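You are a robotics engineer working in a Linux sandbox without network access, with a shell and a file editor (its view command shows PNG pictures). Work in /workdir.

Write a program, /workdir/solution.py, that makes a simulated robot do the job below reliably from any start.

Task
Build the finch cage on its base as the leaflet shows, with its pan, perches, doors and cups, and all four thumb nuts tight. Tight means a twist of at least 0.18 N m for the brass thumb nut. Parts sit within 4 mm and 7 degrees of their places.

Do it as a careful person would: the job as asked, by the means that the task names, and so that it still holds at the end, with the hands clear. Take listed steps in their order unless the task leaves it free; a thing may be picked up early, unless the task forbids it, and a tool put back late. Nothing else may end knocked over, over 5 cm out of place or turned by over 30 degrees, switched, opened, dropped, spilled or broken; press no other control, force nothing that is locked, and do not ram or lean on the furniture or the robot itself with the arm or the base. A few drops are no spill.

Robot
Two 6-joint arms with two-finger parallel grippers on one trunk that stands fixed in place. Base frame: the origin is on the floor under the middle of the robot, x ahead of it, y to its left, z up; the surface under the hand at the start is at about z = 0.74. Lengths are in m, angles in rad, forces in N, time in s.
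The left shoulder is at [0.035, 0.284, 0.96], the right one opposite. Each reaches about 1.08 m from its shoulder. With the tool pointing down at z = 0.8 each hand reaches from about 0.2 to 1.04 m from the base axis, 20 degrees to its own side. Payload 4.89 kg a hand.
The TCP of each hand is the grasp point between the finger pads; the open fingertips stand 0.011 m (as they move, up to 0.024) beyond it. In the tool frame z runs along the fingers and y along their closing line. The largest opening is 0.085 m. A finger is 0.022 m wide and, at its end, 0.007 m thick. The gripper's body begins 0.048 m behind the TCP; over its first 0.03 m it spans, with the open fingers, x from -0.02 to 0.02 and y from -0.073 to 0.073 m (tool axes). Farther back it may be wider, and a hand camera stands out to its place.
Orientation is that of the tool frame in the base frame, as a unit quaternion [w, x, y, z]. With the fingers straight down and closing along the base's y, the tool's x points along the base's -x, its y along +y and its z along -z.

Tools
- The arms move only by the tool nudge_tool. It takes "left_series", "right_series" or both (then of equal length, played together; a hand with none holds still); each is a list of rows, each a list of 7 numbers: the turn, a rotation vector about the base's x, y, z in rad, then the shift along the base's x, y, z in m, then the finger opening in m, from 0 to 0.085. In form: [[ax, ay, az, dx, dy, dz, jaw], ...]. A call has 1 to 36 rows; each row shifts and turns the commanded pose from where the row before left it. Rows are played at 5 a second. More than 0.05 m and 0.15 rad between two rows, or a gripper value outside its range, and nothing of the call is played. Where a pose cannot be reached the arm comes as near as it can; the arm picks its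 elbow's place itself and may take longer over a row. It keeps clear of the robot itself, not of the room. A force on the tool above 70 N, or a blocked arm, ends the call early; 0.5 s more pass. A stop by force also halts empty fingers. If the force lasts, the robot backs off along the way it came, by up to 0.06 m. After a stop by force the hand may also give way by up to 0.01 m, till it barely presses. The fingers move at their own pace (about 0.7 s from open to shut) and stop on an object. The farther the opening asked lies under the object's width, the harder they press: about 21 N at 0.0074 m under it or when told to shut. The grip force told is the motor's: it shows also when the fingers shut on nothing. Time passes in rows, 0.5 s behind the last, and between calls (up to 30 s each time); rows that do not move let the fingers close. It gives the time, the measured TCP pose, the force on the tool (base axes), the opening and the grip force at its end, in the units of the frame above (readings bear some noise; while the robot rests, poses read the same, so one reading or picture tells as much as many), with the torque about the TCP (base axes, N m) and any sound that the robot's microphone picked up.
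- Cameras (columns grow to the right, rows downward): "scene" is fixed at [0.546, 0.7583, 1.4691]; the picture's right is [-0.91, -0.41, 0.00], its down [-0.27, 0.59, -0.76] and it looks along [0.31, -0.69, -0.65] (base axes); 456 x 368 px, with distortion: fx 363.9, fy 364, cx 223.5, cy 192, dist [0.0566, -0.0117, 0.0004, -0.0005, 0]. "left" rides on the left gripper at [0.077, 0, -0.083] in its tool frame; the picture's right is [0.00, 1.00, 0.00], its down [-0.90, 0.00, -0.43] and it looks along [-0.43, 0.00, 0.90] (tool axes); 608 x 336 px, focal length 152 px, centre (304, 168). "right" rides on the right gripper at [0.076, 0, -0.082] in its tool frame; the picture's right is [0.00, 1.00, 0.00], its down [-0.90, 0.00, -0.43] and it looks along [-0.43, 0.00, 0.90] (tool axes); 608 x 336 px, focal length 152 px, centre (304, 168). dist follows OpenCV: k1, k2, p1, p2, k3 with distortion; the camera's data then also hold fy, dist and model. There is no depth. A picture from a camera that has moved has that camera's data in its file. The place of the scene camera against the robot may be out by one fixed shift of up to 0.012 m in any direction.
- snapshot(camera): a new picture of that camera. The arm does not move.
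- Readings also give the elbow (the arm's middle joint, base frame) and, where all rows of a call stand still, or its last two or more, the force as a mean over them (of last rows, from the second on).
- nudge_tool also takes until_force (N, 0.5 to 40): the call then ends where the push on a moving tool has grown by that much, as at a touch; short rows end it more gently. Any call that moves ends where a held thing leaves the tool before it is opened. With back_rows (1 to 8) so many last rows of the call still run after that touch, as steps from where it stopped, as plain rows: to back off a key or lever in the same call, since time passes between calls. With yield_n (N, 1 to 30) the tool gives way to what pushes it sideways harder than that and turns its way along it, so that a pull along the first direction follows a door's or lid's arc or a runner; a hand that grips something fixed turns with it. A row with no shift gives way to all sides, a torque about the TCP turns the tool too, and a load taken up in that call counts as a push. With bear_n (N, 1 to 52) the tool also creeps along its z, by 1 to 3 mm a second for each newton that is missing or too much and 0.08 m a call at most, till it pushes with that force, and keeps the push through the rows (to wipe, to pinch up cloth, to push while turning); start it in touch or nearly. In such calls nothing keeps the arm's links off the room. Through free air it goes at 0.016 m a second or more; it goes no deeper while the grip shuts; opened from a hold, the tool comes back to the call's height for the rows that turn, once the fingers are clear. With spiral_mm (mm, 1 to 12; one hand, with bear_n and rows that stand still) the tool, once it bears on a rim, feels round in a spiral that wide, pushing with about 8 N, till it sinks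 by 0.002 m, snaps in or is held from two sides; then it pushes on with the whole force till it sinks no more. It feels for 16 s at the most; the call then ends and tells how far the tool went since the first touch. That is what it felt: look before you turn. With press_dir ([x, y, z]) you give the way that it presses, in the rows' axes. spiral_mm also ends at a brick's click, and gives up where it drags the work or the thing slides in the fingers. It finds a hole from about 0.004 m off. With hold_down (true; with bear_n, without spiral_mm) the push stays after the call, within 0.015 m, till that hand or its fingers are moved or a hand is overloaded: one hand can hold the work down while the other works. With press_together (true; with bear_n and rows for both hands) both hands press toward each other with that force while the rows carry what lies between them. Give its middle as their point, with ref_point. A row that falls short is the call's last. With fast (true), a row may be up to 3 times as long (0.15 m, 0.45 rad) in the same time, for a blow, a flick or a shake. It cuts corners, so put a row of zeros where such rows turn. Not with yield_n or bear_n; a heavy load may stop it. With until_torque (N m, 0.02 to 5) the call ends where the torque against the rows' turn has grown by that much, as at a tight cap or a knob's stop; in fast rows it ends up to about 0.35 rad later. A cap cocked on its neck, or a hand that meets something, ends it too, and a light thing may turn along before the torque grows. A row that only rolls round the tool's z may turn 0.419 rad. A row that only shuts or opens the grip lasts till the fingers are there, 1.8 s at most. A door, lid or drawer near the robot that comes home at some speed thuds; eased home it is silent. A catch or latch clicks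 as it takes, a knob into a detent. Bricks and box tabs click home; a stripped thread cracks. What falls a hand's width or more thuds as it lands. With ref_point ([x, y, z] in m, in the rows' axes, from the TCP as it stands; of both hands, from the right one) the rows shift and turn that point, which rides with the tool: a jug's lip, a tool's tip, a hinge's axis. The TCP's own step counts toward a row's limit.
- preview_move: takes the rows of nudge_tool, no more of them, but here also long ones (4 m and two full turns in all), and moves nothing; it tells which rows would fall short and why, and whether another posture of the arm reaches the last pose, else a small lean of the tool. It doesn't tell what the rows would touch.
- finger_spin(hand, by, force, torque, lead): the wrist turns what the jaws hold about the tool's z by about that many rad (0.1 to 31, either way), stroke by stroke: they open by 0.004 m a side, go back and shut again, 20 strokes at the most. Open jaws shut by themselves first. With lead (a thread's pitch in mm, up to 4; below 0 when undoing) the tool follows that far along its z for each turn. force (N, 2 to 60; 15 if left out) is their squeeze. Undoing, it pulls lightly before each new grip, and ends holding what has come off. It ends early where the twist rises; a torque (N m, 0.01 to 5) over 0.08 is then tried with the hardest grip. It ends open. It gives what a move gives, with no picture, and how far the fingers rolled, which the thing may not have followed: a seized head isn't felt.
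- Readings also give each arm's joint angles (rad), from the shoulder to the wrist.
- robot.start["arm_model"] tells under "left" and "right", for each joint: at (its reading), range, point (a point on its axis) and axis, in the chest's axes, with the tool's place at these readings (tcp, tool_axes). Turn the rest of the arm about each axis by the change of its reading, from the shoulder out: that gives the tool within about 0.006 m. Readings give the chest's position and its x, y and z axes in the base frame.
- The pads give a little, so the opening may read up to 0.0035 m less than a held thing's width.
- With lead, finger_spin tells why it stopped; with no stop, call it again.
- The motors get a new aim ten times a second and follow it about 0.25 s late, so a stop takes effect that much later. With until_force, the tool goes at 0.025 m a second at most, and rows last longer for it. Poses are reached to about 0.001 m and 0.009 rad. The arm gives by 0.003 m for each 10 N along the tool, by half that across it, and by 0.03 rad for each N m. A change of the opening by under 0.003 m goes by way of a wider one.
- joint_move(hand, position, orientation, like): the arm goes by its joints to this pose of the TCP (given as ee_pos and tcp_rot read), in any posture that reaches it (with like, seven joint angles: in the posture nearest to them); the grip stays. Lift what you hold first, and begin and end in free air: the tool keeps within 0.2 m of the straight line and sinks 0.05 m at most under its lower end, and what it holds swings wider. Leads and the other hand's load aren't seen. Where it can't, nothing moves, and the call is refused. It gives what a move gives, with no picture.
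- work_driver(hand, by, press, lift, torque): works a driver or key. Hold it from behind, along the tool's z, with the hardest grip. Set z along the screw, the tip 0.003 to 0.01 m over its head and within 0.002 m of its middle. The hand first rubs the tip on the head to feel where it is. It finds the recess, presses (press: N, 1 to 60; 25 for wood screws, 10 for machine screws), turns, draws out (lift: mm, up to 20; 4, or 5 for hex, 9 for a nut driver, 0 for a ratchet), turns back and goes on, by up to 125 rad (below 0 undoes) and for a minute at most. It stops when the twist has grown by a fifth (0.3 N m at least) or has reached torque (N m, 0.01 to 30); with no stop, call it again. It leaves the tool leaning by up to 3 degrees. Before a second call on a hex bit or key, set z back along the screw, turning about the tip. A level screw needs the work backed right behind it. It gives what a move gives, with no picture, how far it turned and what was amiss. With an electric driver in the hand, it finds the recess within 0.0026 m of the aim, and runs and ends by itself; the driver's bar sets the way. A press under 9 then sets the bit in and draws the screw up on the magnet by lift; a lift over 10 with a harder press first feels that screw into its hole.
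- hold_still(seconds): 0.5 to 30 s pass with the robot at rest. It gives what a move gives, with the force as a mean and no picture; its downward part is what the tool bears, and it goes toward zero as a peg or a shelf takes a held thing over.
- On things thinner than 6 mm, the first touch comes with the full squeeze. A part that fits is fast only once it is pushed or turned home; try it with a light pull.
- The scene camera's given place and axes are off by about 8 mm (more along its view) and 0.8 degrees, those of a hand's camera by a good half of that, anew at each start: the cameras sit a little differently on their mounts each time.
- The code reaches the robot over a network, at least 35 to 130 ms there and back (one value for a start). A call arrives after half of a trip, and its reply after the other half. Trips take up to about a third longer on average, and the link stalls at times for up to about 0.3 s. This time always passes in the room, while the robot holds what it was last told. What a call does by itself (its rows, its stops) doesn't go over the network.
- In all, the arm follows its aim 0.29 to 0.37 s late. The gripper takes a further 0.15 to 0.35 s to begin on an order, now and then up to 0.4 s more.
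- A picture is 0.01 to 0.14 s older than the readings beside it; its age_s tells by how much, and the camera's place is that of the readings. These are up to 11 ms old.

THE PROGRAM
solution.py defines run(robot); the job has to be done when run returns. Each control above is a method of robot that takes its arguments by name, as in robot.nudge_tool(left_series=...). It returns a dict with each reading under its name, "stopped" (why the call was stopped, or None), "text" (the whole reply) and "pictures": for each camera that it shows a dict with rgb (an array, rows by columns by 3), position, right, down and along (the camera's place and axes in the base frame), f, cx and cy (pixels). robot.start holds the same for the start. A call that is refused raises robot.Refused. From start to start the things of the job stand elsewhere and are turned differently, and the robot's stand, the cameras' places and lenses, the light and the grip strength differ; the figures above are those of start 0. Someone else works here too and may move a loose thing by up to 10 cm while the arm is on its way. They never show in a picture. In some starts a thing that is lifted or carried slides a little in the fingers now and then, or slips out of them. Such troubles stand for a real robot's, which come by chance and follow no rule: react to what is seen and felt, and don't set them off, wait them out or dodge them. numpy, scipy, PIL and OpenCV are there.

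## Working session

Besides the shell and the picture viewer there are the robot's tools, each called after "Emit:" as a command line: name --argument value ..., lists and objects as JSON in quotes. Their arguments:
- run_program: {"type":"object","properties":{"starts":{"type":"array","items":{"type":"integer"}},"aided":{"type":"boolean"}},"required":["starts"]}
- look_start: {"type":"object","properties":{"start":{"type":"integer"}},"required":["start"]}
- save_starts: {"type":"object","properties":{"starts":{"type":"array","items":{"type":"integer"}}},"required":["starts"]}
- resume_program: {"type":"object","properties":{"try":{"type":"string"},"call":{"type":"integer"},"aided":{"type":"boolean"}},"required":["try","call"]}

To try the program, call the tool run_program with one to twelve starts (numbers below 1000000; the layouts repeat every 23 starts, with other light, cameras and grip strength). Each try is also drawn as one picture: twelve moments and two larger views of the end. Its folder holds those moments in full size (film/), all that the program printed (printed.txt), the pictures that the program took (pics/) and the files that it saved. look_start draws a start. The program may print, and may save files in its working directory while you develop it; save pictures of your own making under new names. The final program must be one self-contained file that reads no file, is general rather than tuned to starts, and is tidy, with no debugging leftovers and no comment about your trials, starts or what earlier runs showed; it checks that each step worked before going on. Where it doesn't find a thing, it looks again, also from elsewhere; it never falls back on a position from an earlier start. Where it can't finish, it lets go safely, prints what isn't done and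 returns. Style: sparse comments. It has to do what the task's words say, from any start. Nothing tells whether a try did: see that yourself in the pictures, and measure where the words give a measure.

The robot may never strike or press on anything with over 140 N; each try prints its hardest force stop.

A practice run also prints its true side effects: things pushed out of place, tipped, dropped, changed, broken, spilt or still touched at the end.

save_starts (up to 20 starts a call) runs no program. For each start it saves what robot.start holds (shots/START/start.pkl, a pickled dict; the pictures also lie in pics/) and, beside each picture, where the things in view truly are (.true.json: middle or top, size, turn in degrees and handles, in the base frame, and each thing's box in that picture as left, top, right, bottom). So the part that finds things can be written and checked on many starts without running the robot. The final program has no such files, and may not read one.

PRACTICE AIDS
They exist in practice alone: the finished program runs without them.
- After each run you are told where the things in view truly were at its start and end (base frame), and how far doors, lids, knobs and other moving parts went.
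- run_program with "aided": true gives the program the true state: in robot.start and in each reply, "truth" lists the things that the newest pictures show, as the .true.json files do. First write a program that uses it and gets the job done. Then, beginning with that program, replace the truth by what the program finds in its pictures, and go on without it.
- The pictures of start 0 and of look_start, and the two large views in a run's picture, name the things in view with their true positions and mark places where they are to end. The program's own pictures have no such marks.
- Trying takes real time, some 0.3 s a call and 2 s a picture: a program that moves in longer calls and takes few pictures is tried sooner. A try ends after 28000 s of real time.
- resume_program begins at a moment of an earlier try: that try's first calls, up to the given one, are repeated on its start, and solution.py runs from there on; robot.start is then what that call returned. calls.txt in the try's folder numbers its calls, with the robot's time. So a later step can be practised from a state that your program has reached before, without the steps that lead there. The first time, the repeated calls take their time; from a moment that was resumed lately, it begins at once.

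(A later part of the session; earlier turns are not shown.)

```bash
cd /workdir; cat src/10_geom.py src/50_rig.py
```

```text
"""Builds the finch cage in the leaflet's order: pan, posts, back and front, ends,
perches, doors, roof, thumb nuts, cups.

Poses are 4x4 matrices in metres; the parts' shapes are written in millimetres.
"""
import functools
import itertools

import cv2
import numpy as np
from scipy.sparse.csgraph import dijkstra
from scipy.spatial.distance import cdist
from scipy.spatial.transform import Rotation

MM = 0.001
DEG = np.pi / 180
MM_DEG = np.repeat([MM, DEG], 3)
X, Y, Z = np.eye(3)
SIDES = {"left": 1, "right": -1}


# ---------------------------------------------------------------- poses

def unit(v):
    v = np.asarray(v, float)
    return v / (np.linalg.norm(v, axis=-1, keepdims=True) + 1e-12)


def norm(v):
    return np.linalg.norm(v, axis=-1)


def pose(R=None, p=(0, 0, 0)):
    R, p = np.eye(3) if R is None else np.asarray(R), np.asarray(p, float)
    T = np.zeros(np.broadcast_shapes(R.shape[:-2], p.shape[:-1]) + (4, 4))
    T[..., :3, :3], T[..., :3, 3], T[..., 3, 3] = R, p, 1
    return T


def shift(p):
    return pose(None, p)


def mm(x, y, z):
    return shift(np.array([x, y, z]) * MM)


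def turn(v):
    return pose(Rotation.from_rotvec(v).as_matrix())


def rot(axis, degrees):
    return turn(np.multiply.outer(np.asarray(degrees) * DEG, axis))


def twist(x):
    x = np.asarray(x, float)
    return pose(Rotation.from_rotvec(x[..., 3:]).as_matrix(), x[..., :3])


def rotvec(T):
    return Rotation.from_matrix(T[..., :3, :3]).as_rotvec()


def inv(T):
    R = np.swapaxes(T[..., :3, :3], -1, -2)
    return pose(R, -(R @ T[..., :3, 3:])[..., 0])


def at(T):
    return T[..., :3, 3]


def carry(T, points):
    return points @ np.swapaxes(T[..., :3, :3], -1, -2) + T[..., None, :3, 3]


def about(point, T):
    return shift(point) @ T @ shift(-np.asarray(point))


def mirrored(T, side):
    flip = np.array([1.0, side, 1, 1])
    return T * flip * flip[:, None]


def apart(A, B):
    """Distance and angle between two poses."""
    cos = ((A[..., :3, :3] * B[..., :3, :3]).sum((-1, -2)) - 1) / 2
    return norm(at(A) - at(B)), np.arccos(np.clip(cos, -1, 1))


def between(A, B, step, swing):
    """Poses after A up to B, at most step and swing apart."""
    dist, angle = apart(A, B)
    n = int(max(1, np.ceil(dist / step - 1e-6), np.ceil(angle / swing - 1e-6)))
    t = np.arange(1, n + 1)[:, None] / n
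    return pose((turn(t * rotvec(B @ inv(A))) @ A)[:, :3, :3], at(A) + t * (at(B) - at(A)))


def backed(T, distance):
    return T @ shift(-np.multiply.outer(distance, Z))


def tool_axes(along, closing):
    """Tool orientation with the fingers along one direction, closing near the other."""
    z = unit(along)
    x = unit(np.cross(closing, z))
    return np.stack(np.broadcast_arrays(x, np.cross(z, x), z), -1)


DOWN = pose(np.diag([-1.0, 1, -1]))


def leaning(lean, heading=0, roll=0):
    """Tool orientation: fingers down, tipped forward by lean, then headed about the vertical."""
    return rot(Z, heading) @ rot(Y, -np.asarray(lean)) @ rot(Z, roll) @ DOWN


def grid(*axes):
    return np.array(list(itertools.product(*axes)), float)


# ---------------------------------------------------------------- the robot's body

SHOULDER = np.array([0.06, 0.42, 0.96])
UPPER_ARM, FOREARM, WRIST_SIDE, WRIST_OUT, WRIST_TO_TCP = 0.425, 0.392, 0.134, 0.1, 0.242
JOINT_LOW = np.array([-2.9, -1.6, 0.0, -1.12, 0.22, -3.045])
JOINT_HIGH = np.array([2.9, 1.9, 2.8, 4.7, 2.92, 3.045])
CAMERA = pose(np.array([[0, 1, 0], [-0.9025, 0, -0.4307], [-0.4307, 0, 0.9025]]).T, (0.077, 0, -0.083))


def solve_arm(side, T):
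    """Elbow-up joint angles, spare reach, and the elbow and wrist points for tool poses T."""
    flip = np.array([1.0, side, 1])
    R = T[..., :3, :3] * flip * flip[:, None]
    wrist = at(T) * flip - SHOULDER - WRIST_TO_TCP * R[..., 2]
    span = np.maximum(np.hypot(wrist[..., 0], wrist[..., 1]), WRIST_SIDE)
    pan = np.arctan2(wrist[..., 1], wrist[..., 0]) + np.arcsin(WRIST_SIDE / span)
    out = np.stack([np.cos(pan), np.sin(pan), 0 * pan], -1)
    across = np.cross(Z, out)
    B = np.stack([out, across, np.broadcast_to(Z, out.shape)], -2) @ R @ DOWN[:3, :3]
    pitch = np.arctan2(B[..., 0, 2], B[..., 2, 2])
    inner = wrist + WRIST_SIDE * across - WRIST_OUT * (
        np.cos(pitch)[..., None] * out - np.sin(pitch)[..., None] * Z)
    dist = norm(inner)
    bend = np.arccos(np.clip((dist**2 - UPPER_ARM**2 - FOREARM**2) / (2 * UPPER_ARM * FOREARM), -1, 1))
    lift = np.arctan2((inner * out).sum(-1), inner[..., 2]) - np.arctan2(
        FOREARM * np.sin(bend), UPPER_ARM + FOREARM * np.cos(bend))
    elbow = UPPER_ARM * (np.sin(lift)[..., None] * out + np.cos(lift)[..., None] * Z)
    q = np.stack([-pan, lift, bend, lift + bend - pitch, np.arccos(np.clip(B[..., 1, 2], -1, 1)),
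                  np.arctan2(B[..., 1, 0], B[..., 1, 1])], -1)
    points = np.stack([elbow, inner, inner - WRIST_SIDE * across, wrist], -2)
    return q, UPPER_ARM + FOREARM - dist, (points + SHOULDER) * flip


def tool_pose(side, q):
    pan, lift, bend, nod, swing, roll = np.moveaxis(q, -1, 0) / DEG
    T = (shift(SHOULDER) @ rot(Z, -pan) @ rot(Y, lift) @ shift(UPPER_ARM * Z) @ rot(Y, bend) @ shift(FOREARM * Z)
         @ rot(Y, -nod) @ shift((WRIST_OUT, -WRIST_SIDE, 0)) @ rot(X, swing - 90) @ shift(-WRIST_TO_TCP * Z)
         @ rot(Z, roll) @ DOWN)
    return mirrored(T, side)


def fingertip(jaw):
    """How far the fingertips stand beyond the TCP."""
    return np.sqrt(0.057**2 - (jaw / 2 - 0.0054) ** 2) - 0.0325


@functools.cache
def hand_balls(jaw):
    """The gripper and its camera as balls (x, y, z, radius) in the tool frame; pads first."""
    h, tip = jaw / 2 / MM, fingertip(jaw) / MM
    pads = [(x, s * (h + 3.8), tip - z, 3.8) for s in (1, -1) for x in (-7.8, 0, 7.8)
            for z in (3.2, 10, 17, 24, 31)]
    crank = np.array([55 + h / 6, -63 - h * 0.56])
    knuckle = np.array([h + 25.5, tip - 51])
    links = [(x, h + 8, tip - 42, 8) for x in (-11, 0, 11)]
    links += [(x, h + 17, tip - 46, 7.5) for x in (-6, 6)]
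    links += [(x, *(knuckle + t * (crank - knuckle)), 8) for x in (-6, 6) for t in (0, 0.33, 0.66, 1)]
    links += [(x, (h + 21) / 2, (tip - 122) / 2, 10) for x in (-10, 10)]
    links += [(x, -y, z, r) for x, y, z, r in links]
    body = [(0, 20, -88, 31), (0, -20, -88, 31), (0, 0, -112, 43), (0, 0, -145, 43), (0, 0, -180, 44),
            (0, 0, -215, 46), (0, 0, -255, 50), (54, 0, -111, 13), (80, 0, -98.5, 22)]
    return np.array(pads + links + body) * MM


PAD_BALLS = 30
ARM_MIX = np.array([[1 - t, t, 0, 0] for t in np.linspace(0, 1, 8)]
                   + [[0, 1.2, -0.2, 0], [0, 0.5, 0.5, 0], [0, 0, 1.15, -0.15], [0, 0, 0.55, 0.45]])
ARM_RADII = np.array([0.07, 0.055] + [0.048] * 5 + [0.05] * 5)


def moved_balls(T, balls):
    centres = carry(T, balls[..., :3])
    return np.concatenate([centres, np.broadcast_to(balls[..., 3:], centres.shape[:-1] + (1,))], -1)


def gripper_balls(T, jaws):
    sizes, index = np.unique(np.round(jaws, 4), return_inverse=True)
    return moved_balls(T, np.array([hand_balls(jaw) for jaw in sizes])[index.reshape(np.shape(jaws))])


def arm_balls(side, T):
    centres = ARM_MIX @ solve_arm(side, T)[2]
    return np.concatenate([centres, np.broadcast_to(ARM_RADII[:, None], centres.shape[:-1] + (1,))], -1)


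# ---------------------------------------------------------------- moving

OPEN, AJAR = 0.085, 0.06
ROW_STEP, ROW_SWING = 0.046, 0.14
MARGIN = 0.018
REST = shift((0.62, 0.38, 1.06)) @ leaning(15)
TRUNK = np.array([[0, 0, 0.9, 0.18, 0.22, 0.9, 0]])


class Trouble(Exception):
    pass


class Hand:
    def __init__(self, name):
        self.name, self.side = name, SIDES[name]
        self.rest = mirrored(REST, self.side)
        self.jaw, self.lens = OPEN, Lens()
        self.other = None
        self.held = self.hold = None  # the part and the grip with which it was taken
        self.grip = self.anchor = None  # its pose in the tool frame: as last seen, and as taken

    def read(self, reply):
        w, x, y, z = reply[self.name + "_tcp_rot"]
        self.T = pose(Rotation.from_quat([x, y, z, w]).as_matrix(), reply[self.name + "_ee_pos"])
        self.width = float(np.clip(reply[self.name + "_width"], 0, OPEN))
        self.force = np.array(reply[self.name + "_force"], float)
        self.torque = np.array(reply[self.name + "_ft_torque"], float)

    def body(self, T, jaws):
        return np.concatenate([gripper_balls(T, jaws), arm_balls(self.side, T)], -2)

    def balls(self, T, jaw=None):
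        """The arm, the gripper and its load at these poses."""
        body = self.body(T, self.width if jaw is None else jaw)
        return np.concatenate([body, moved_balls(T @ self.grip, self.held.kind.balls)], -2) if self.held else body

    def strain(self, T, reserve=1):
        """How near the arm is to its limits at these poses; infinite beyond them."""
        q, spare, joints = solve_arm(self.side, T)
        to_limit = np.minimum(q - JOINT_LOW, JOINT_HIGH - q).min(-1)
        forearm = ARM_MIX[:7] @ joints
        tool = carry(T, np.array([[0, 0, 0], [0, 0, -0.09], [0.06, 0, -0.09], [0, 0, -0.18]]))
        folded = norm(forearm[..., None, :] - tool[..., None, :, :]).min((-1, -2)) < 0.11 + 0.01 * reserve
        cost = 0.004 / np.maximum(spare, 0.004) + 0.04 / (np.maximum(to_limit, 0) + 0.04)
        return np.where((spare > 0.001 + 0.006 * reserve) & (to_limit > 0.025 * reserve) & ~folded, cost, np.inf)

    def effort(self, stages, world, reserve=1):
        """The cost of passing through stages of (poses, openings); infinite where the hand does not fit."""
        cost, room = self.strain(stages[0][0], reserve), np.full(stages[0][0].shape[:-2], 0.03)
        for poses, _ in stages[1:]:
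            live = np.isfinite(cost)
            cost[live] = np.maximum(cost[live], self.strain(poses[live], reserve))
        for poses, jaws in stages:
            live = np.isfinite(cost) & (room > 0)
            if live.any():
                balls = self.body(poses[live], np.broadcast_to(jaws, live.shape)[live])
                room[live] = np.minimum(room[live], spare_room(world.gaps(balls), reserve))
        return np.where(room > 0, cost + 0.004 / np.maximum(room, 0.001), np.inf)


def paced(path):
    """Picks rows from a finely divided path, starting and ending gently."""
    dist, angle = apart(path[:-1], path[1:])
    progress = np.r_[0, np.cumsum(np.maximum(dist / ROW_STEP, angle / ROW_SWING))]
    n = int(np.ceil(progress[-1] + 1))
    speed = np.minimum(1, 0.5 + np.minimum(np.arange(n), np.arange(n)[::-1]))
    rows = []
    for i in np.interp(np.cumsum(speed) / speed.sum() * progress[-1], progress, np.arange(len(path))):
        k = min(int(i), len(path) - 2)
        A, B = path[k], path[k + 1]
        rows.append(pose((turn((i - k) * rotvec(B @ inv(A))) @ A)[:3, :3], at(A) + (i - k) * (at(B) - at(A))))
    return np.array(rows)


def route(hand, goal, jaw, world, random, margin=MARGIN):
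    """Rows that take the hand to the goal through free air, or None."""
    ends = np.array([hand.T, goal])

    def leg(A, B):
        a, b = solve_arm(hand.side, np.array([A, B]))[0]
        count = 3 + int(abs(a - b) @ (0.9, 0.9, 0.6, 0.4, 0.4, 0.15) / 0.025)
        return np.array([A, *tool_pose(hand.side, np.linspace(a, b, count)[1:-1]), B])

    near_ends = hand.balls(ends, jaw)
    at_ends = world.gaps(near_ends, margin)

    def clear(poses):
        balls = hand.balls(poses, jaw)
        moved = norm(balls[:, None, :, :3] - near_ends[:, :, :3])
        least = np.minimum(0.7 * at_ends, at_ends - 0.001).min(1)[:, None]
        needed = np.minimum((least + 0.16 * moved).min(1), margin)
        return np.isfinite(hand.strain(poses, 0)) & (world.gaps(balls, margin) >= needed).all(1)

    direct = leg(*ends)
    if clear(direct[1:]).all():
        return paced(direct)
    anchors = direct[[0, len(direct) // 2, -1]]
    stops = [shift(up * Z) @ backed(anchors, back) for up, back in grid((0, 0.04, 0.1, 0.18), (0, 0.04, 0.1))[1:]]
    strays = shift(random.uniform((-0.2, -0.12, 0), (0.03, 0.12, 0.22), (12, 1, 3))) @ anchors
    stops = np.concatenate([*stops, *strays, [hand.rest, shift(0.1 * Z) @ hand.rest]])
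    stops = np.concatenate([ends, stops[clear(stops)]])
    joints = solve_arm(hand.side, stops)[0]
    cost = cdist(at(stops), at(stops)) + 0.15 * cdist(joints, joints) + 0.03
    legs = {}
    for _ in range(400):
        after = dijkstra(cost, indices=1, return_predecessors=True)[1]
        if after[0] < 0:
            break
        chain = [0]
        while chain[-1] != 1:
            chain.append(after[chain[-1]])
        for a, b in itertools.pairwise(chain):
            if (a, b) not in legs:
                legs[a, b] = leg(stops[a], stops[b])
                if not clear(legs[a, b][1:]).all():
                    cost[a, b] = cost[b, a] = np.inf
                    break
        else:
            return np.concatenate([paced(legs[pair]) for pair in itertools.pairwise(chain)])
    return route(hand, goal, jaw, world, random, MARGIN / 2) if margin == MARGIN else None


def viewpoints(hand, points, eyes, world):
    """The worth and the tool pose of looks at these points that add to the looks from eyes, best first."""
    centre = (points.min(0) + points.max(0)) / 2
    heading, dip, far, roll = grid(range(-160, 161, 20), (15, 30, 45, 60, 80), (1, 1.25, 1.55, 2), (0, -60, 60)).T
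    aim = leaning(90 - dip, heading) @ rot(Z, roll)
    sight, distance = aim[:, :3, 2], far * max(0.125, 1.6 * norm(points - centre).max())
    places = centre - sight * distance[:, None]
    tools = shift(places) @ aim @ rot(Y, 7) @ shift(-at(CAMERA))
    face = np.sqrt(((sight @ np.linalg.inv(np.cov(points.T) + 0.012**2 * np.eye(3))) * sight).sum(1))
    travel = abs(solve_arm(hand.side, tools)[0] - solve_arm(hand.side, hand.T)[0]).max(1)
    worth = face / face.max() * np.where(dip < 20, 0.7, 1) / far / (1 + 0.2 * travel + 0.3 * hand.strain(tools))
    for eye in eyes:
        worth *= np.clip(norm(np.cross(sight, unit(centre - eye))) / 0.85, 0.05, 1)
    ways = []
    for batch in np.array_split(np.argsort(-worth), 32):
        if worth[batch[0]] > max([way[0] for way in ways], default=0):
            gaps = [world.gaps(hand.body(tools[batch], jaw)).min(1) for jaw in (hand.width, AJAR)]
            for k in batch[np.minimum(*gaps) > MARGIN + 0.002]:
                ways.append((worth[k] * (1 - world.hide(places[k], points).mean()) ** 2, tools[k]))
    return sorted([way for way in ways if way[0] > 0], key=lambda way: -way[0])


class Rig:
    """The two arms and their cameras among the things that they have to keep clear of."""

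    def __init__(self, robot):
        self.robot = robot
        self.hands = left, right = Hand("left"), Hand("right")
        left.other, right.other = right, left
        self.cage = None
        self.unseen = [(np.array([[1, 0, 0.7, 0.45, 0.9, 0.2, 0]]), np.eye(4))]  # where unfound things may stand
        self.parts = [Part(kind) for kind, count in KIT.items() for _ in range(count)]
        self.random = np.random.default_rng(0)
        for hand in self.hands:
            hand.read(robot.start)

    def placed(self, *without):
        skip = [*without, *(hand.held for hand in self.hands)]
        fixed = [] if self.cage is None else [(FIXTURE.boxes, self.cage), (LEAFLET.boxes, self.cage @ LEAFLET_POSE)]
        return fixed + [(p.kind.shape.boxes, p.T) for p in self.parts if p.T is not None and p not in skip]

    def world(self, hand, *without, other_at=None):
        other = hand.other
        placed = [(TRUNK, np.eye(4)), *self.unseen, *self.placed(*without)]
        return Solids(placed, other.balls(other.T if other_at is None else other_at))

    def play(self, hand, path, jaws=None, **options):
        """Takes the hand through these poses, one a row. Tells whether it stopped early."""
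        path = np.array([hand.T, *path])
        jaws = np.clip(np.broadcast_to(hand.jaw if jaws is None else jaws, len(path) - 1), 0, OPEN)
        series = np.c_[rotvec(path[1:] @ inv(path[:-1])), np.diff(at(path), axis=0), jaws].round(7)
        hand.jaw = float(jaws[-1])
        for rows in np.array_split(series, -(-len(series) // 36)):
            try:
                reply = self.robot.nudge_tool(**{hand.name + "_series": rows.tolist()}, **options)
            except self.robot.Refused as refusal:
                raise Trouble(f"a move was refused ({refusal})") from refusal
            for each in self.hands:
                each.read(reply)
            if reply["stopped"]:
                break
        log_move(self, hand, path, reply, options)  #D
        for each in self.hands:
            if each.held and not feels_like(each.width, each.hold["width"]):
                part, each.held = each.held, None
                part.T, part.fell_from = None, part.kind.centre(each.T @ each.grip)
                raise Trouble(f"the {part.kind.name} slipped out of the fingers")
        return bool(reply["stopped"])

    def travel(self, hand, goal, jaw=None):
        """Moves through free air if there is a way, with the narrower of the two openings meanwhile."""
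        jaw = hand.jaw if jaw is None else jaw
        rows = route(hand, goal, hand.width if hand.held else min(jaw, hand.jaw), self.world(hand), self.random)
        if rows is None:
            return False
        rows = [hand.T] * int(jaw < hand.jaw) + [*rows, rows[-1]]
        stopped = self.play(hand, rows, [min(jaw, hand.jaw)] * (len(rows) - 1) + [jaw])
        dist, angle = apart(hand.T, goal)
        if stopped or dist > 0.01 or angle > 0.06:
            raise Trouble(f"the {hand.name} hand was held up on its way")
        return True

    def go(self, hand, goal, jaw=None):
        if not self.travel(hand, goal, jaw):
            if hand.other.held or not (self.travel(hand.other, hand.other.rest) and self.travel(hand, goal, jaw)):
                raise Trouble(f"the {hand.name} hand has no free way")

    def park(self, hand):
        if apart(hand.T, hand.rest)[0] > 0.012:
            self.go(hand, hand.rest)

    def slide(self, hand, goal, step=0.02, **options):
        """Moves in a line, as far as the arm reaches."""
        path = between(hand.T, goal, step, 0.08)
        return self.play(hand, path[:max(1, np.cumprod(np.isfinite(hand.strain(path, 0))).sum())], **options)

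    def feel(self, hand, goal, force, step=0.003):
        """Moves in a line till something is touched. Tells whether it was."""
        return self.slide(hand, goal, step, until_force=force, yield_n=30)

    def set_jaw(self, hand, jaw):
        self.play(hand, [hand.T], jaw)

    def snap(self, hand):
        picture = self.robot.snapshot(camera=hand.name)["pictures"][hand.name]
        return View(picture, hand.lens, np.vstack([h.body(h.T, h.width) for h in self.hands]))

    def aim(self, hand, points, eyes=(), other_at=None):
        """Sends the hand to look at the points. Tells whether it found a place to do so."""
        ways = viewpoints(hand, points, eyes, self.world(hand, other_at=other_at))
        return any(self.travel(hand, tool, AJAR) for _, tool in ways[:6:2])

    def look(self, points, count):
        side = np.sign(carry(inv(self.cage), points)[:, 1].mean() + self.cage[1, 3] / 2 + 1e-6)
        views = []
        for hand in sorted(self.hands, key=lambda hand: hand.side != side):
            if len(views) < count:
                self.park(hand.other)
            while len(views) < count and self.aim(hand, points, [at(view.T) for view in views]):
                views.append(self.snap(hand))
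        return views


def feels_like(opening, width):
    return opening > max(width - 0.005, 0.2 * width)
```

```bash
cd /workdir; cat src/60_scout.py src/70_handle.py
```

```text
# ---------------------------------------------------------------- looking around

LOOKOUTS = [(760, 220, 1090, 20, 0, 0), (660, 300, 1120, 30, -15, 0), (800, 300, 1130, 25, -30, 0)]
# The left camera's places in the cage's frame, with the tool's lean, heading and roll.
TOUR = [(-220, 200, 260, 0, 0, 0), (-220, 160, 195, 55, -15, 0), (-200, 0, 215, 45, -10, 0),
        (-130, 20, 300, 10, -20, -70), (-60, 220, 270, 35, -60, -25), (-60, 130, 320, 25, -20, 75),
        (20, 290, 280, 35, 0, 0), (-20, 480, 265, 25, 0, 0), (-130, 430, 270, 5, 0, 0),
        (-235, 500, 265, 0, 0, 0), (-170, 330, 280, 0, 0, 80)]


class Scout(Rig):
    """Finds the base and keeps track of the loose parts."""

    def survey(self):
        views = [self.snap(hand) for hand in self.hands]
        for x, y, z, *angles in LOOKOUTS:
            for hand in self.hands:
                self.go(hand, mirrored(mm(x, y, z) @ leaning(*angles), hand.side))
                views.append(self.snap(hand))
            cage, score = find_base(views, self.random)
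            log("base", score, at(cage) * 1e3)  #D
            if score > LIKELY:
                break
        else:
            raise Trouble("the cage's base is not to be seen")
        self.cage = cage
        views += self.tour()
        if agreement(views, FIXTURE, calibrate(views, cage, 0.6, (5, 3, 2))) < SURE:
            cage, _ = find_base(views, self.random)
        self.cage = calibrate(views, calibrate(views, cage, 0.6, (3, 2)), 0.3, (2, 1.5))
        log("cage", at(self.cage) * 1e3, rotvec(self.cage) * 1e3, agreement(views, FIXTURE, self.cage))  #D
        learn_board_colour(views, self.cage)
        if self.take_stock(views) < SURE:
            self.take_stock(views + self.tour(0.03))
        self.unseen = []

    def tour(self, scatter=0):
        views = []
        for hand in self.hands:
            self.park(hand.other)
            for x, y, z, *angles in TOUR:
                tool = self.cage @ mirrored(mm(x, y, z) @ leaning(*angles) @ shift(-at(CAMERA)), hand.side)
                tools = shift(self.random.normal(0, scatter, 3) * (1, 1, 0) - np.outer(range(4), 0.03 * X)) @ tool
                free = np.isfinite(hand.strain(tools)) & (self.world(hand).gaps(hand.balls(tools)).min(1) > 0.012)
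                if free.any():
                    self.go(hand, tools[free][0])
                    views.append(self.snap(hand))
        return views

    def take_stock(self, views):
        """Finds all the parts in these pictures. Gives the score of the most doubtful one."""
        scores = dict.fromkeys(self.parts, 0)
        for part in self.parts:
            part.T = None
        for kind in KIT:
            for find in (in_racks, functools.partial(search, random=self.random)):
                missing = [part for part in self.parts if part.kind is kind and part.T is None]
                found = find(views, kind, self.cage, self.placed()) if missing else []
                found and log("stock", kind.name, *[show(self, kind, *f) for f in found[:KIT[kind] + 1]])  #D
                for (score, T), part in zip(found, missing):
                    scores[part], part.T = score, T if score > LIKELY else None
        return min(scores.values())

    def leads(self, part):
        """Yields a pose (or None) and a point at which to look for a loose part, likeliest first, and
        the score that a find there must reach."""
        kind, last, fell_from = part.kind, part.T, part.fell_from
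        part.fell_from = None
        if last is not None:
            yield last, kind.centre(last), FAIR
            yield None, kind.centre(last), CERTAIN
        elif fell_from is not None:
            yield None, ground(self.cage, carry(inv(self.cage), fell_from[None])[:, :2], 10)[0], CERTAIN
        part.T = None
        found = search(self.tour(0.02), kind, self.cage, self.placed(), self.random)
        log("tour", *[show(self, kind, *f) for f in found[:4]])  #D
        for needed in (CERTAIN, FAIR):
            for score, T in found[:3]:
                if score > LIKELY:
                    yield T, kind.centre(T), needed

    def look_about(self, kind, near):
        """Pictures of the surroundings of a point, keeping above whatever may lie there."""
        self.unseen = [(np.array([[*near, 0.2, 0.2, min(2 * kind.size, 0.07), CLEAR]]), np.eye(4))]
        try:
            return self.look(near + at(rot(Z, range(0, 360, 30)) @ mm(100, 0, 0)), 3)
        finally:
            self.unseen = []

    def locate(self, part):
        """Finds a loose part, and finds it again there in fresh pictures, which it gives."""
        kind, placed = part.kind, self.placed(part)
        for guess, near, needed in self.leads(part):
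            for least in (LIKELY, SURE, SURE):
                part.T = guess
                views = self.look_about(kind, near) if guess is None else self.look(kind.points(guess), 2)
                score, T = (0, None) if guess is None else settle(views, kind, guess, placed, 2)
                log("track", kind.name, show(self, kind, score, T))  #D
                doubtful = score < needed + 0.1 or kind in (DOOR, END)
                found = search(views, kind, self.cage, placed, self.random, near) if doubtful else []
                found and log("near", *[show(self, kind, *f) for f in found[:2]])  #D
                if found and found[0][0] > score + 0.03:
                    score, T = found[0]
                if guess is not None and T is not None and norm(kind.centre(T) - near) < 0.008:
                    if score < needed:
                        break
                    part.T = T
                    return views
                if score < least:
                    break
                guess, near, needed = T, kind.centre(T), max(needed, SURE)
        part.T = None
        raise Trouble(f"the {kind.name} is not to be found")

    def confirm(self, hand, part, views):
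        """A last look from where the hand starts for the part."""
        view, placed, shape = self.snap(hand), self.placed(part), part.kind.shape
        before = agreement(views, shape, part.T, placed)
        part.T = settle([*views, view], part.kind, part.T, placed, 1)[1]
        visible = len(shown(view, shape, part.T, placed)) > 0.3 * len(shape.marks)
        log("confirm", before, visible, show(self, part.kind, agreement([view], shape, part.T, placed), part.T))  #D
        if visible and agreement([view], shape, part.T, placed) < 0.5 * before:
            part.misses.append(backed(hand.T, -APPROACH))
            raise Trouble(f"the {part.kind.name} is no longer where it was")

    def measure(self, hand, views):
        """Updates how the part sits in the fingers. That it has slid is believed only on good evidence."""
        log_measure(self, hand, views)  #D
        kind, T, placed = hand.held.kind, hand.T @ hand.anchor, self.placed()
        pivot = backed(hand.T, PAD * MM - fingertip(hand.width))
        rock = 0.1 if hand.hold["flat"] else 2
        snug, loose = np.array([0.3, 0.1, 0.3, rock, 0.2 + rock, rock]), np.array([2, 0.02, 2, rock, 3, rock])
        score, best = fit(views, kind, T, placed, snug, pivot, 3)
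        first = score  #D
        poses = pivot @ twist(self.random.normal(size=(2000, 6)) * 3 * loose * MM_DEG) @ inv(pivot) @ T
        starts = [hand.T @ hand.grip, *poses[np.argsort(-likeness(views, kind.outline, poses, 4))[:4]]]
        rival, U = max((fit(views, kind, U, placed, loose, pivot, 5) for U in starts), key=lambda f: f[0])
        dist, angle = apart(U @ kind.middle, T @ kind.middle)
        if rival > max(score + 0.05 + min(8 * dist + 0.4 * angle, 0.12), FAIR):
            best = U
        log("inhand", len(views), first, show_slip(pivot, T, best), "SLID" if best is U else "", rival, show_slip(pivot, T, U), show(self, kind, 0, best)[4:])  #D
        hand.grip = inv(hand.T) @ best

    def follow_base(self, views):
        """Notices if the work board has been shifted."""
        placed = [(p.kind.shape.boxes, p.T) for p in self.parts if p.built]
        fits = [refine(views, FIXTURE, self.cage, (2, 2, 0.02, 0.01, 0.01, 0.3), reaches, placed, self.cage)
                for reaches in ((2, 1.5), (12, 8, 5, 3, 2, 1.5))]
        before, *scores = (agreement(views, FIXTURE, T, placed) for T in (self.cage, *fits))
        log("base", before, max(scores), (at(fits[np.argmax(scores)]) - at(self.cage)) * 1e3)  #D
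        if max(scores) > max(before + 0.2, SURE):
            change = fits[np.argmax(scores)] @ inv(self.cage)
            self.cage = change @ self.cage
            for part in self.parts:
                part.T = None if part.T is None else change @ part.T

    def watch(self, hand, poses):
        """Sends the other hand to look at the held part along the closing line, out of the way of these poses."""
        points = hand.held.kind.points(hand.T @ hand.grip)
        self.aim(hand.other, points, points.mean(0) + hand.T[:3, [0, 2]].T, np.array([hand.T, *poses]))

    def snap_both(self):
        return [self.snap(hand) for hand in self.hands]


# ---------------------------------------------------------------- handling

SQUEEZE, RELEASE = 0.012, 0.011
RELAY_COST, FAR_SEAT_COST = 5, 0.8
MEETING_POINTS = np.array([(-185, 0, 130), (-175, 0, 210), (-160, 0, 300)]) * MM
MEETING_TURNS = leaning(*grid((10, 35, 60, 85, 105), range(-120, 31, 25), range(0, 360, 30)).T)


def stages_to_take(T, grips):
    return [(T, grips["opening"]), (T, grips["width"]), (backed(T, APPROACH / 2), grips["opening"]),
            (backed(T, APPROACH), grips["opening"])]


def stages_to_leave(T, width):
    return [(T, width), *[(backed(T, share * APPROACH), width + RELEASE) for share in (0, 0.5, 1)]]


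class Handler(Scout):
    """Gets a part into a hand in such a way that it can be built in."""

    def target(self, seat):
        return (seat.host.part.T @ inv(seat.host.T) if seat.host else self.cage) @ seat.T @ shift(seat.proud * Z)

    def berths(self, hand, part, seat, tools, widths, reserve=1):
        """The cost of building the part in, for each tool pose on it and each of its twins."""
        T, width, R = self.target(seat) @ part.kind.twins @ tools[:, None], widths[:, None], self.cage[:3, :3]
        stages = stages_to_leave(T, width) + [(shift(R @ seat.hover) @ T, width)]
        stages += [(shift(-run * R @ seat.way) @ T, width) for run in np.arange(seat.run + 0.004, 0.01, -0.03)]
        if part.kind is NUT:
            stages += [(about(at(self.target(seat)), rot(Z, -angle)) @ T, width + RELEASE) for angle in (30, 60)]
        return hand.effort(stages, self.world(hand, part, other_at=hand.other.rest), reserve)

    def building_costs(self, part, seats):
        """For each hand, the cost of building the part in with each of its grips."""
        grips = part.kind.grips
        firm = grips[grips["firm"]]
        costs = {hand: np.full(len(grips), np.inf) for hand in self.hands}
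        for hand in self.hands:
            costs[hand][grips["firm"]] = np.min([self.berths(hand, part, seat, firm["held"], firm["width"]).min(1)
                                                 + FAR_SEAT_COST * k for k, seat in enumerate(seats)], 0)
        return costs

    def meetings(self, giver, part, hold, width, wishes):
        """Yields ways for the other hand to take the part: the giver's pose, a grip and a twin."""
        kind, taker = part.kind, giver.other
        grips = kind.grips
        straight = apart(grips["tool"], grips["held"])[1] < 0.01
        index, twin = np.nonzero(np.outer(straight & np.isfinite(wishes), np.ones(len(kind.twins))))
        cost, tools = (wishes + grips["cost"])[index], hold @ kind.twins[twin] @ grips["tool"][index]
        if not len(index):
            return
        fingers = Solids([], [gripper_balls(T, jaw) for T, jaw in stages_to_leave(np.eye(4), width)[:3]])
        room = np.min([fingers.gaps(gripper_balls(T, jaws)).min(1) for T, jaws in stages_to_take(tools, grips[index])], 0)
        cost = np.where(room > 0.005, cost + 0.012 / np.maximum(room, 0.005), np.inf)
        world = Solids(self.placed(part))
        places = shift(carry(self.cage, MEETING_POINTS))[:, None] @ mirrored(MEETING_TURNS, giver.side)
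        places = np.array([giver.T, *places.reshape(-1, 4, 4) @ shift(-kind.centre(hold))])
        ease = giver.effort(stages_to_leave(places, width)[1::2], world) + 3 * places[:, 2, 3]
        ease[world.gaps(moved_balls(places @ hold, thinned(kind.balls, 50))).min(1) < 0.025] = np.inf
        ease[0] += -1 if giver.held and cdist(at(places[:1]), at(places[1:])).min() < 0.005 else np.inf
        places, ease = places[np.isfinite(ease)], ease[np.isfinite(ease)]
        for batch in np.array_split(np.argsort(cost)[:min(np.isfinite(cost).sum(), 90)], 3):
            total = cost[batch, None] + ease + taker.strain(places @ tools[batch, None])
            for row in np.argsort(total.min(1, initial=np.inf)):
                k, best = batch[row], np.argsort(total[row])[:20]
                stages = stages_to_take(places[best] @ tools[k], grips[index[k]])
                fits = np.isfinite(total[row, best] + taker.effort(stages, world))
                for place in places[best[fits]]:
                    if arms_apart(giver, place, taker, place @ tools[k]):
                        yield place, grips[index[k]], kind.twins[twin[k]]
                        break

    def relay(self, giver, part, hold, width, costs, passes):
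        """The first of so many hand-overs that end in a grip fit for building, or None."""
        if passes == 1:
            return next(self.meetings(giver, part, hold, width, costs[giver.other]), None)
        ways = self.meetings(giver, part, hold, width, self.random.uniform(0, 0.5, len(part.kind.grips)))
        for place, grip, twin in itertools.islice(ways, 8):
            if self.relay(giver.other, part, inv(grip["held"]), grip["width"], costs, 1):
                return place, grip, twin
        return None

    def plan_pick(self, part, costs):
        """The cost, hand, grip and twin with which to pick a loose part up, or None."""
        grips, options = part.kind.grips, []
        T = part.T @ part.kind.twins @ grips["tool"][:, None]
        stages = stages_to_take(T, grips[:, None]) + [(shift(0.04 * Z) @ T, grips["width"][:, None])]
        for hand in self.hands:
            cost = hand.effort(stages, self.world(hand, part, other_at=hand.other.rest)) + grips["cost"][:, None]
            for miss in part.misses:
                dist, angle = apart(T, miss)
                cost += 1.5 * np.exp(-dist / 0.02 - angle / 0.5)
            total = cost.min(1) + np.minimum(costs[hand], RELAY_COST)
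            options += [(total[k], hand, k, cost[k].argmin()) for k in np.flatnonzero(np.isfinite(total))]
        options.sort(key=lambda option: option[0])
        for passes, count in ((1, 8), (2, 3)):
            for rank, (cost, hand, k, twin) in enumerate(options):
                if np.isfinite(costs[hand][k]) or rank < count and self.relay(
                        hand, part, inv(grips[k]["held"]), grips[k]["width"], costs, passes):
                    return cost, hand, grips[k], part.kind.twins[twin]
        return None

    def close_on(self, hand, part, tool, grip):
        """From just before it, takes hold of the part; backs off if that fails."""
        start = hand.T
        self.feel(hand, tool, 4, 0.005)
        if apart(hand.T, tool)[0] < 0.003:
            self.set_jaw(hand, grip["width"] - SQUEEZE)
            leeway = 0.004 + 0.03 * apart(grip["tool"], grip["held"])[1]
            if feels_like(hand.width, grip["width"]) and hand.width < grip["width"] + leeway:
                off = inv(hand.T) @ tool
                hand.held, hand.hold = part, grip
                hand.grip = hand.anchor = twist(np.r_[at(off) * (1, 0, 1), rotvec(off) * Y]) @ inv(grip["held"])
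                return
            self.set_jaw(hand, grip["opening"])
        part.misses.append(tool)
        self.slide(hand, start, 0.01)
        raise Trouble(f"the fingers did not get hold of the {part.kind.name}")

    def let_go(self, hand):
        hand.held = None
        self.set_jaw(hand, hand.width + RELEASE)
        self.slide(hand, backed(hand.T, APPROACH), 0.012)

    def pick_up(self, seats):
        loose = [part for part in self.parts if part.kind is seats[0].kind and not part.built]
        part = min(loose, key=lambda p: (p.fell_from is None, p.T is None, len(p.misses) // 2,
                                         0 if p.T is None else norm(at(p.T) - at(self.target(seats[0])))))
        views = self.locate(part)
        seats.sort(key=lambda seat: norm(at(part.T) - at(self.target(seat))))
        plan = self.plan_pick(part, self.building_costs(part, seats))
        if plan is None:
            part.misses += [np.eye(4)] * 2
            raise Trouble(f"no hand can get at the {part.kind.name}")
        _, hand, grip, twin = plan
        log("pick", part.kind.name, hand.name, plan[0], show_grip(self, grip, part.T @ twin))  #D
        self.park(hand.other)
        self.go(hand, backed(part.T @ twin @ grip["tool"], APPROACH), grip["opening"])
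        self.confirm(hand, part, views)
        self.close_on(hand, part, part.T @ twin @ grip["tool"], grip)
        lifts = shift(np.arange(0.04, 0.19, 0.02)[:, None] * Z) @ hand.T
        room = self.world(hand).gaps(hand.balls(lifts), 0.012).min(1)
        self.slide(hand, lifts[np.where(np.isfinite(hand.strain(lifts)), room, -1).argmax()], 0.008)
        return hand

    def hand_over(self, giver, seats):
        part, taker = giver.held, giver.other
        costs = self.building_costs(part, seats)
        for attempt in range(3):
            plan = (self.relay(giver, part, giver.grip, giver.width, costs, 1)
                    or self.relay(giver, part, giver.grip, giver.width, costs, 2))
            if plan is None:
                self.set_down(giver)
                raise Trouble(f"the {part.kind.name} could not be passed on")
            place, grip, twin = plan
            log("meet", at(inv(self.cage) @ place) * 1e3, place[:3, 2], show_grip(self, grip, place @ giver.grip @ twin))  #D
            if attempt and np.allclose(place, giver.T):
                break
            self.park(taker)
            self.go(giver, place)
            self.watch(giver, [])
            views = self.snap_both()
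            self.measure(giver, views)
        self.go(taker, backed(giver.T @ giver.grip @ twin @ grip["tool"], APPROACH), grip["opening"])
        self.measure(giver, [*views, self.snap(taker)])
        self.close_on(taker, part, giver.T @ giver.grip @ twin @ grip["tool"], grip)
        self.let_go(giver)
        self.park(giver)
        return taker

    def set_down(self, hand):
        """Lays the held part on a free patch of the work board."""
        part, world = hand.held, self.world(hand)
        xy = self.random.uniform((-0.21, -0.4), (0.1, 0.4), (1500, 2))
        spots = part.kind.resting(self.cage, xy, self.random, part.kind.rests)
        spots = spots @ self.random.choice(part.kind.twins, len(spots))
        lowest = carry(inv(self.cage) @ spots, part.kind.balls[:, :3])[..., 2].min(1)
        tools = shift((0.003 - lowest)[:, None] * Z) @ spots @ inv(hand.grip)
        above = shift(0.035 * Z) @ tools
        cost = hand.effort(stages_to_leave(tools, hand.width) + [(above, hand.width)], world)
        cost += 30 * part.kind.centre(tools @ hand.grip)[:, 2] - spots[:, 2, 2]
        cost[world.gaps(moved_balls(above @ hand.grip, part.kind.balls), 0.04).min(1) < 0.033] = np.inf
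        if np.isfinite(cost.min()):
            self.go(hand, above[cost.argmin()])
        self.feel(hand, shift(-0.3 * Z) @ hand.T, 3, 0.005)
        part.T, part.fell_from = None, part.kind.centre(hand.T @ hand.grip)
        self.let_go(hand)


def arms_apart(one, T, other, U):
    a, b = (h.body(backed(V, np.array([0, APPROACH])), 0.05) for h, V in ((one, T), (other, U)))
    pairs = ((a[:, -len(ARM_RADII):], b), (b[:, -len(ARM_RADII):], a))
    return all(Solids([], body).gaps(arm).min() > 0.025 for arm, body in pairs)
```

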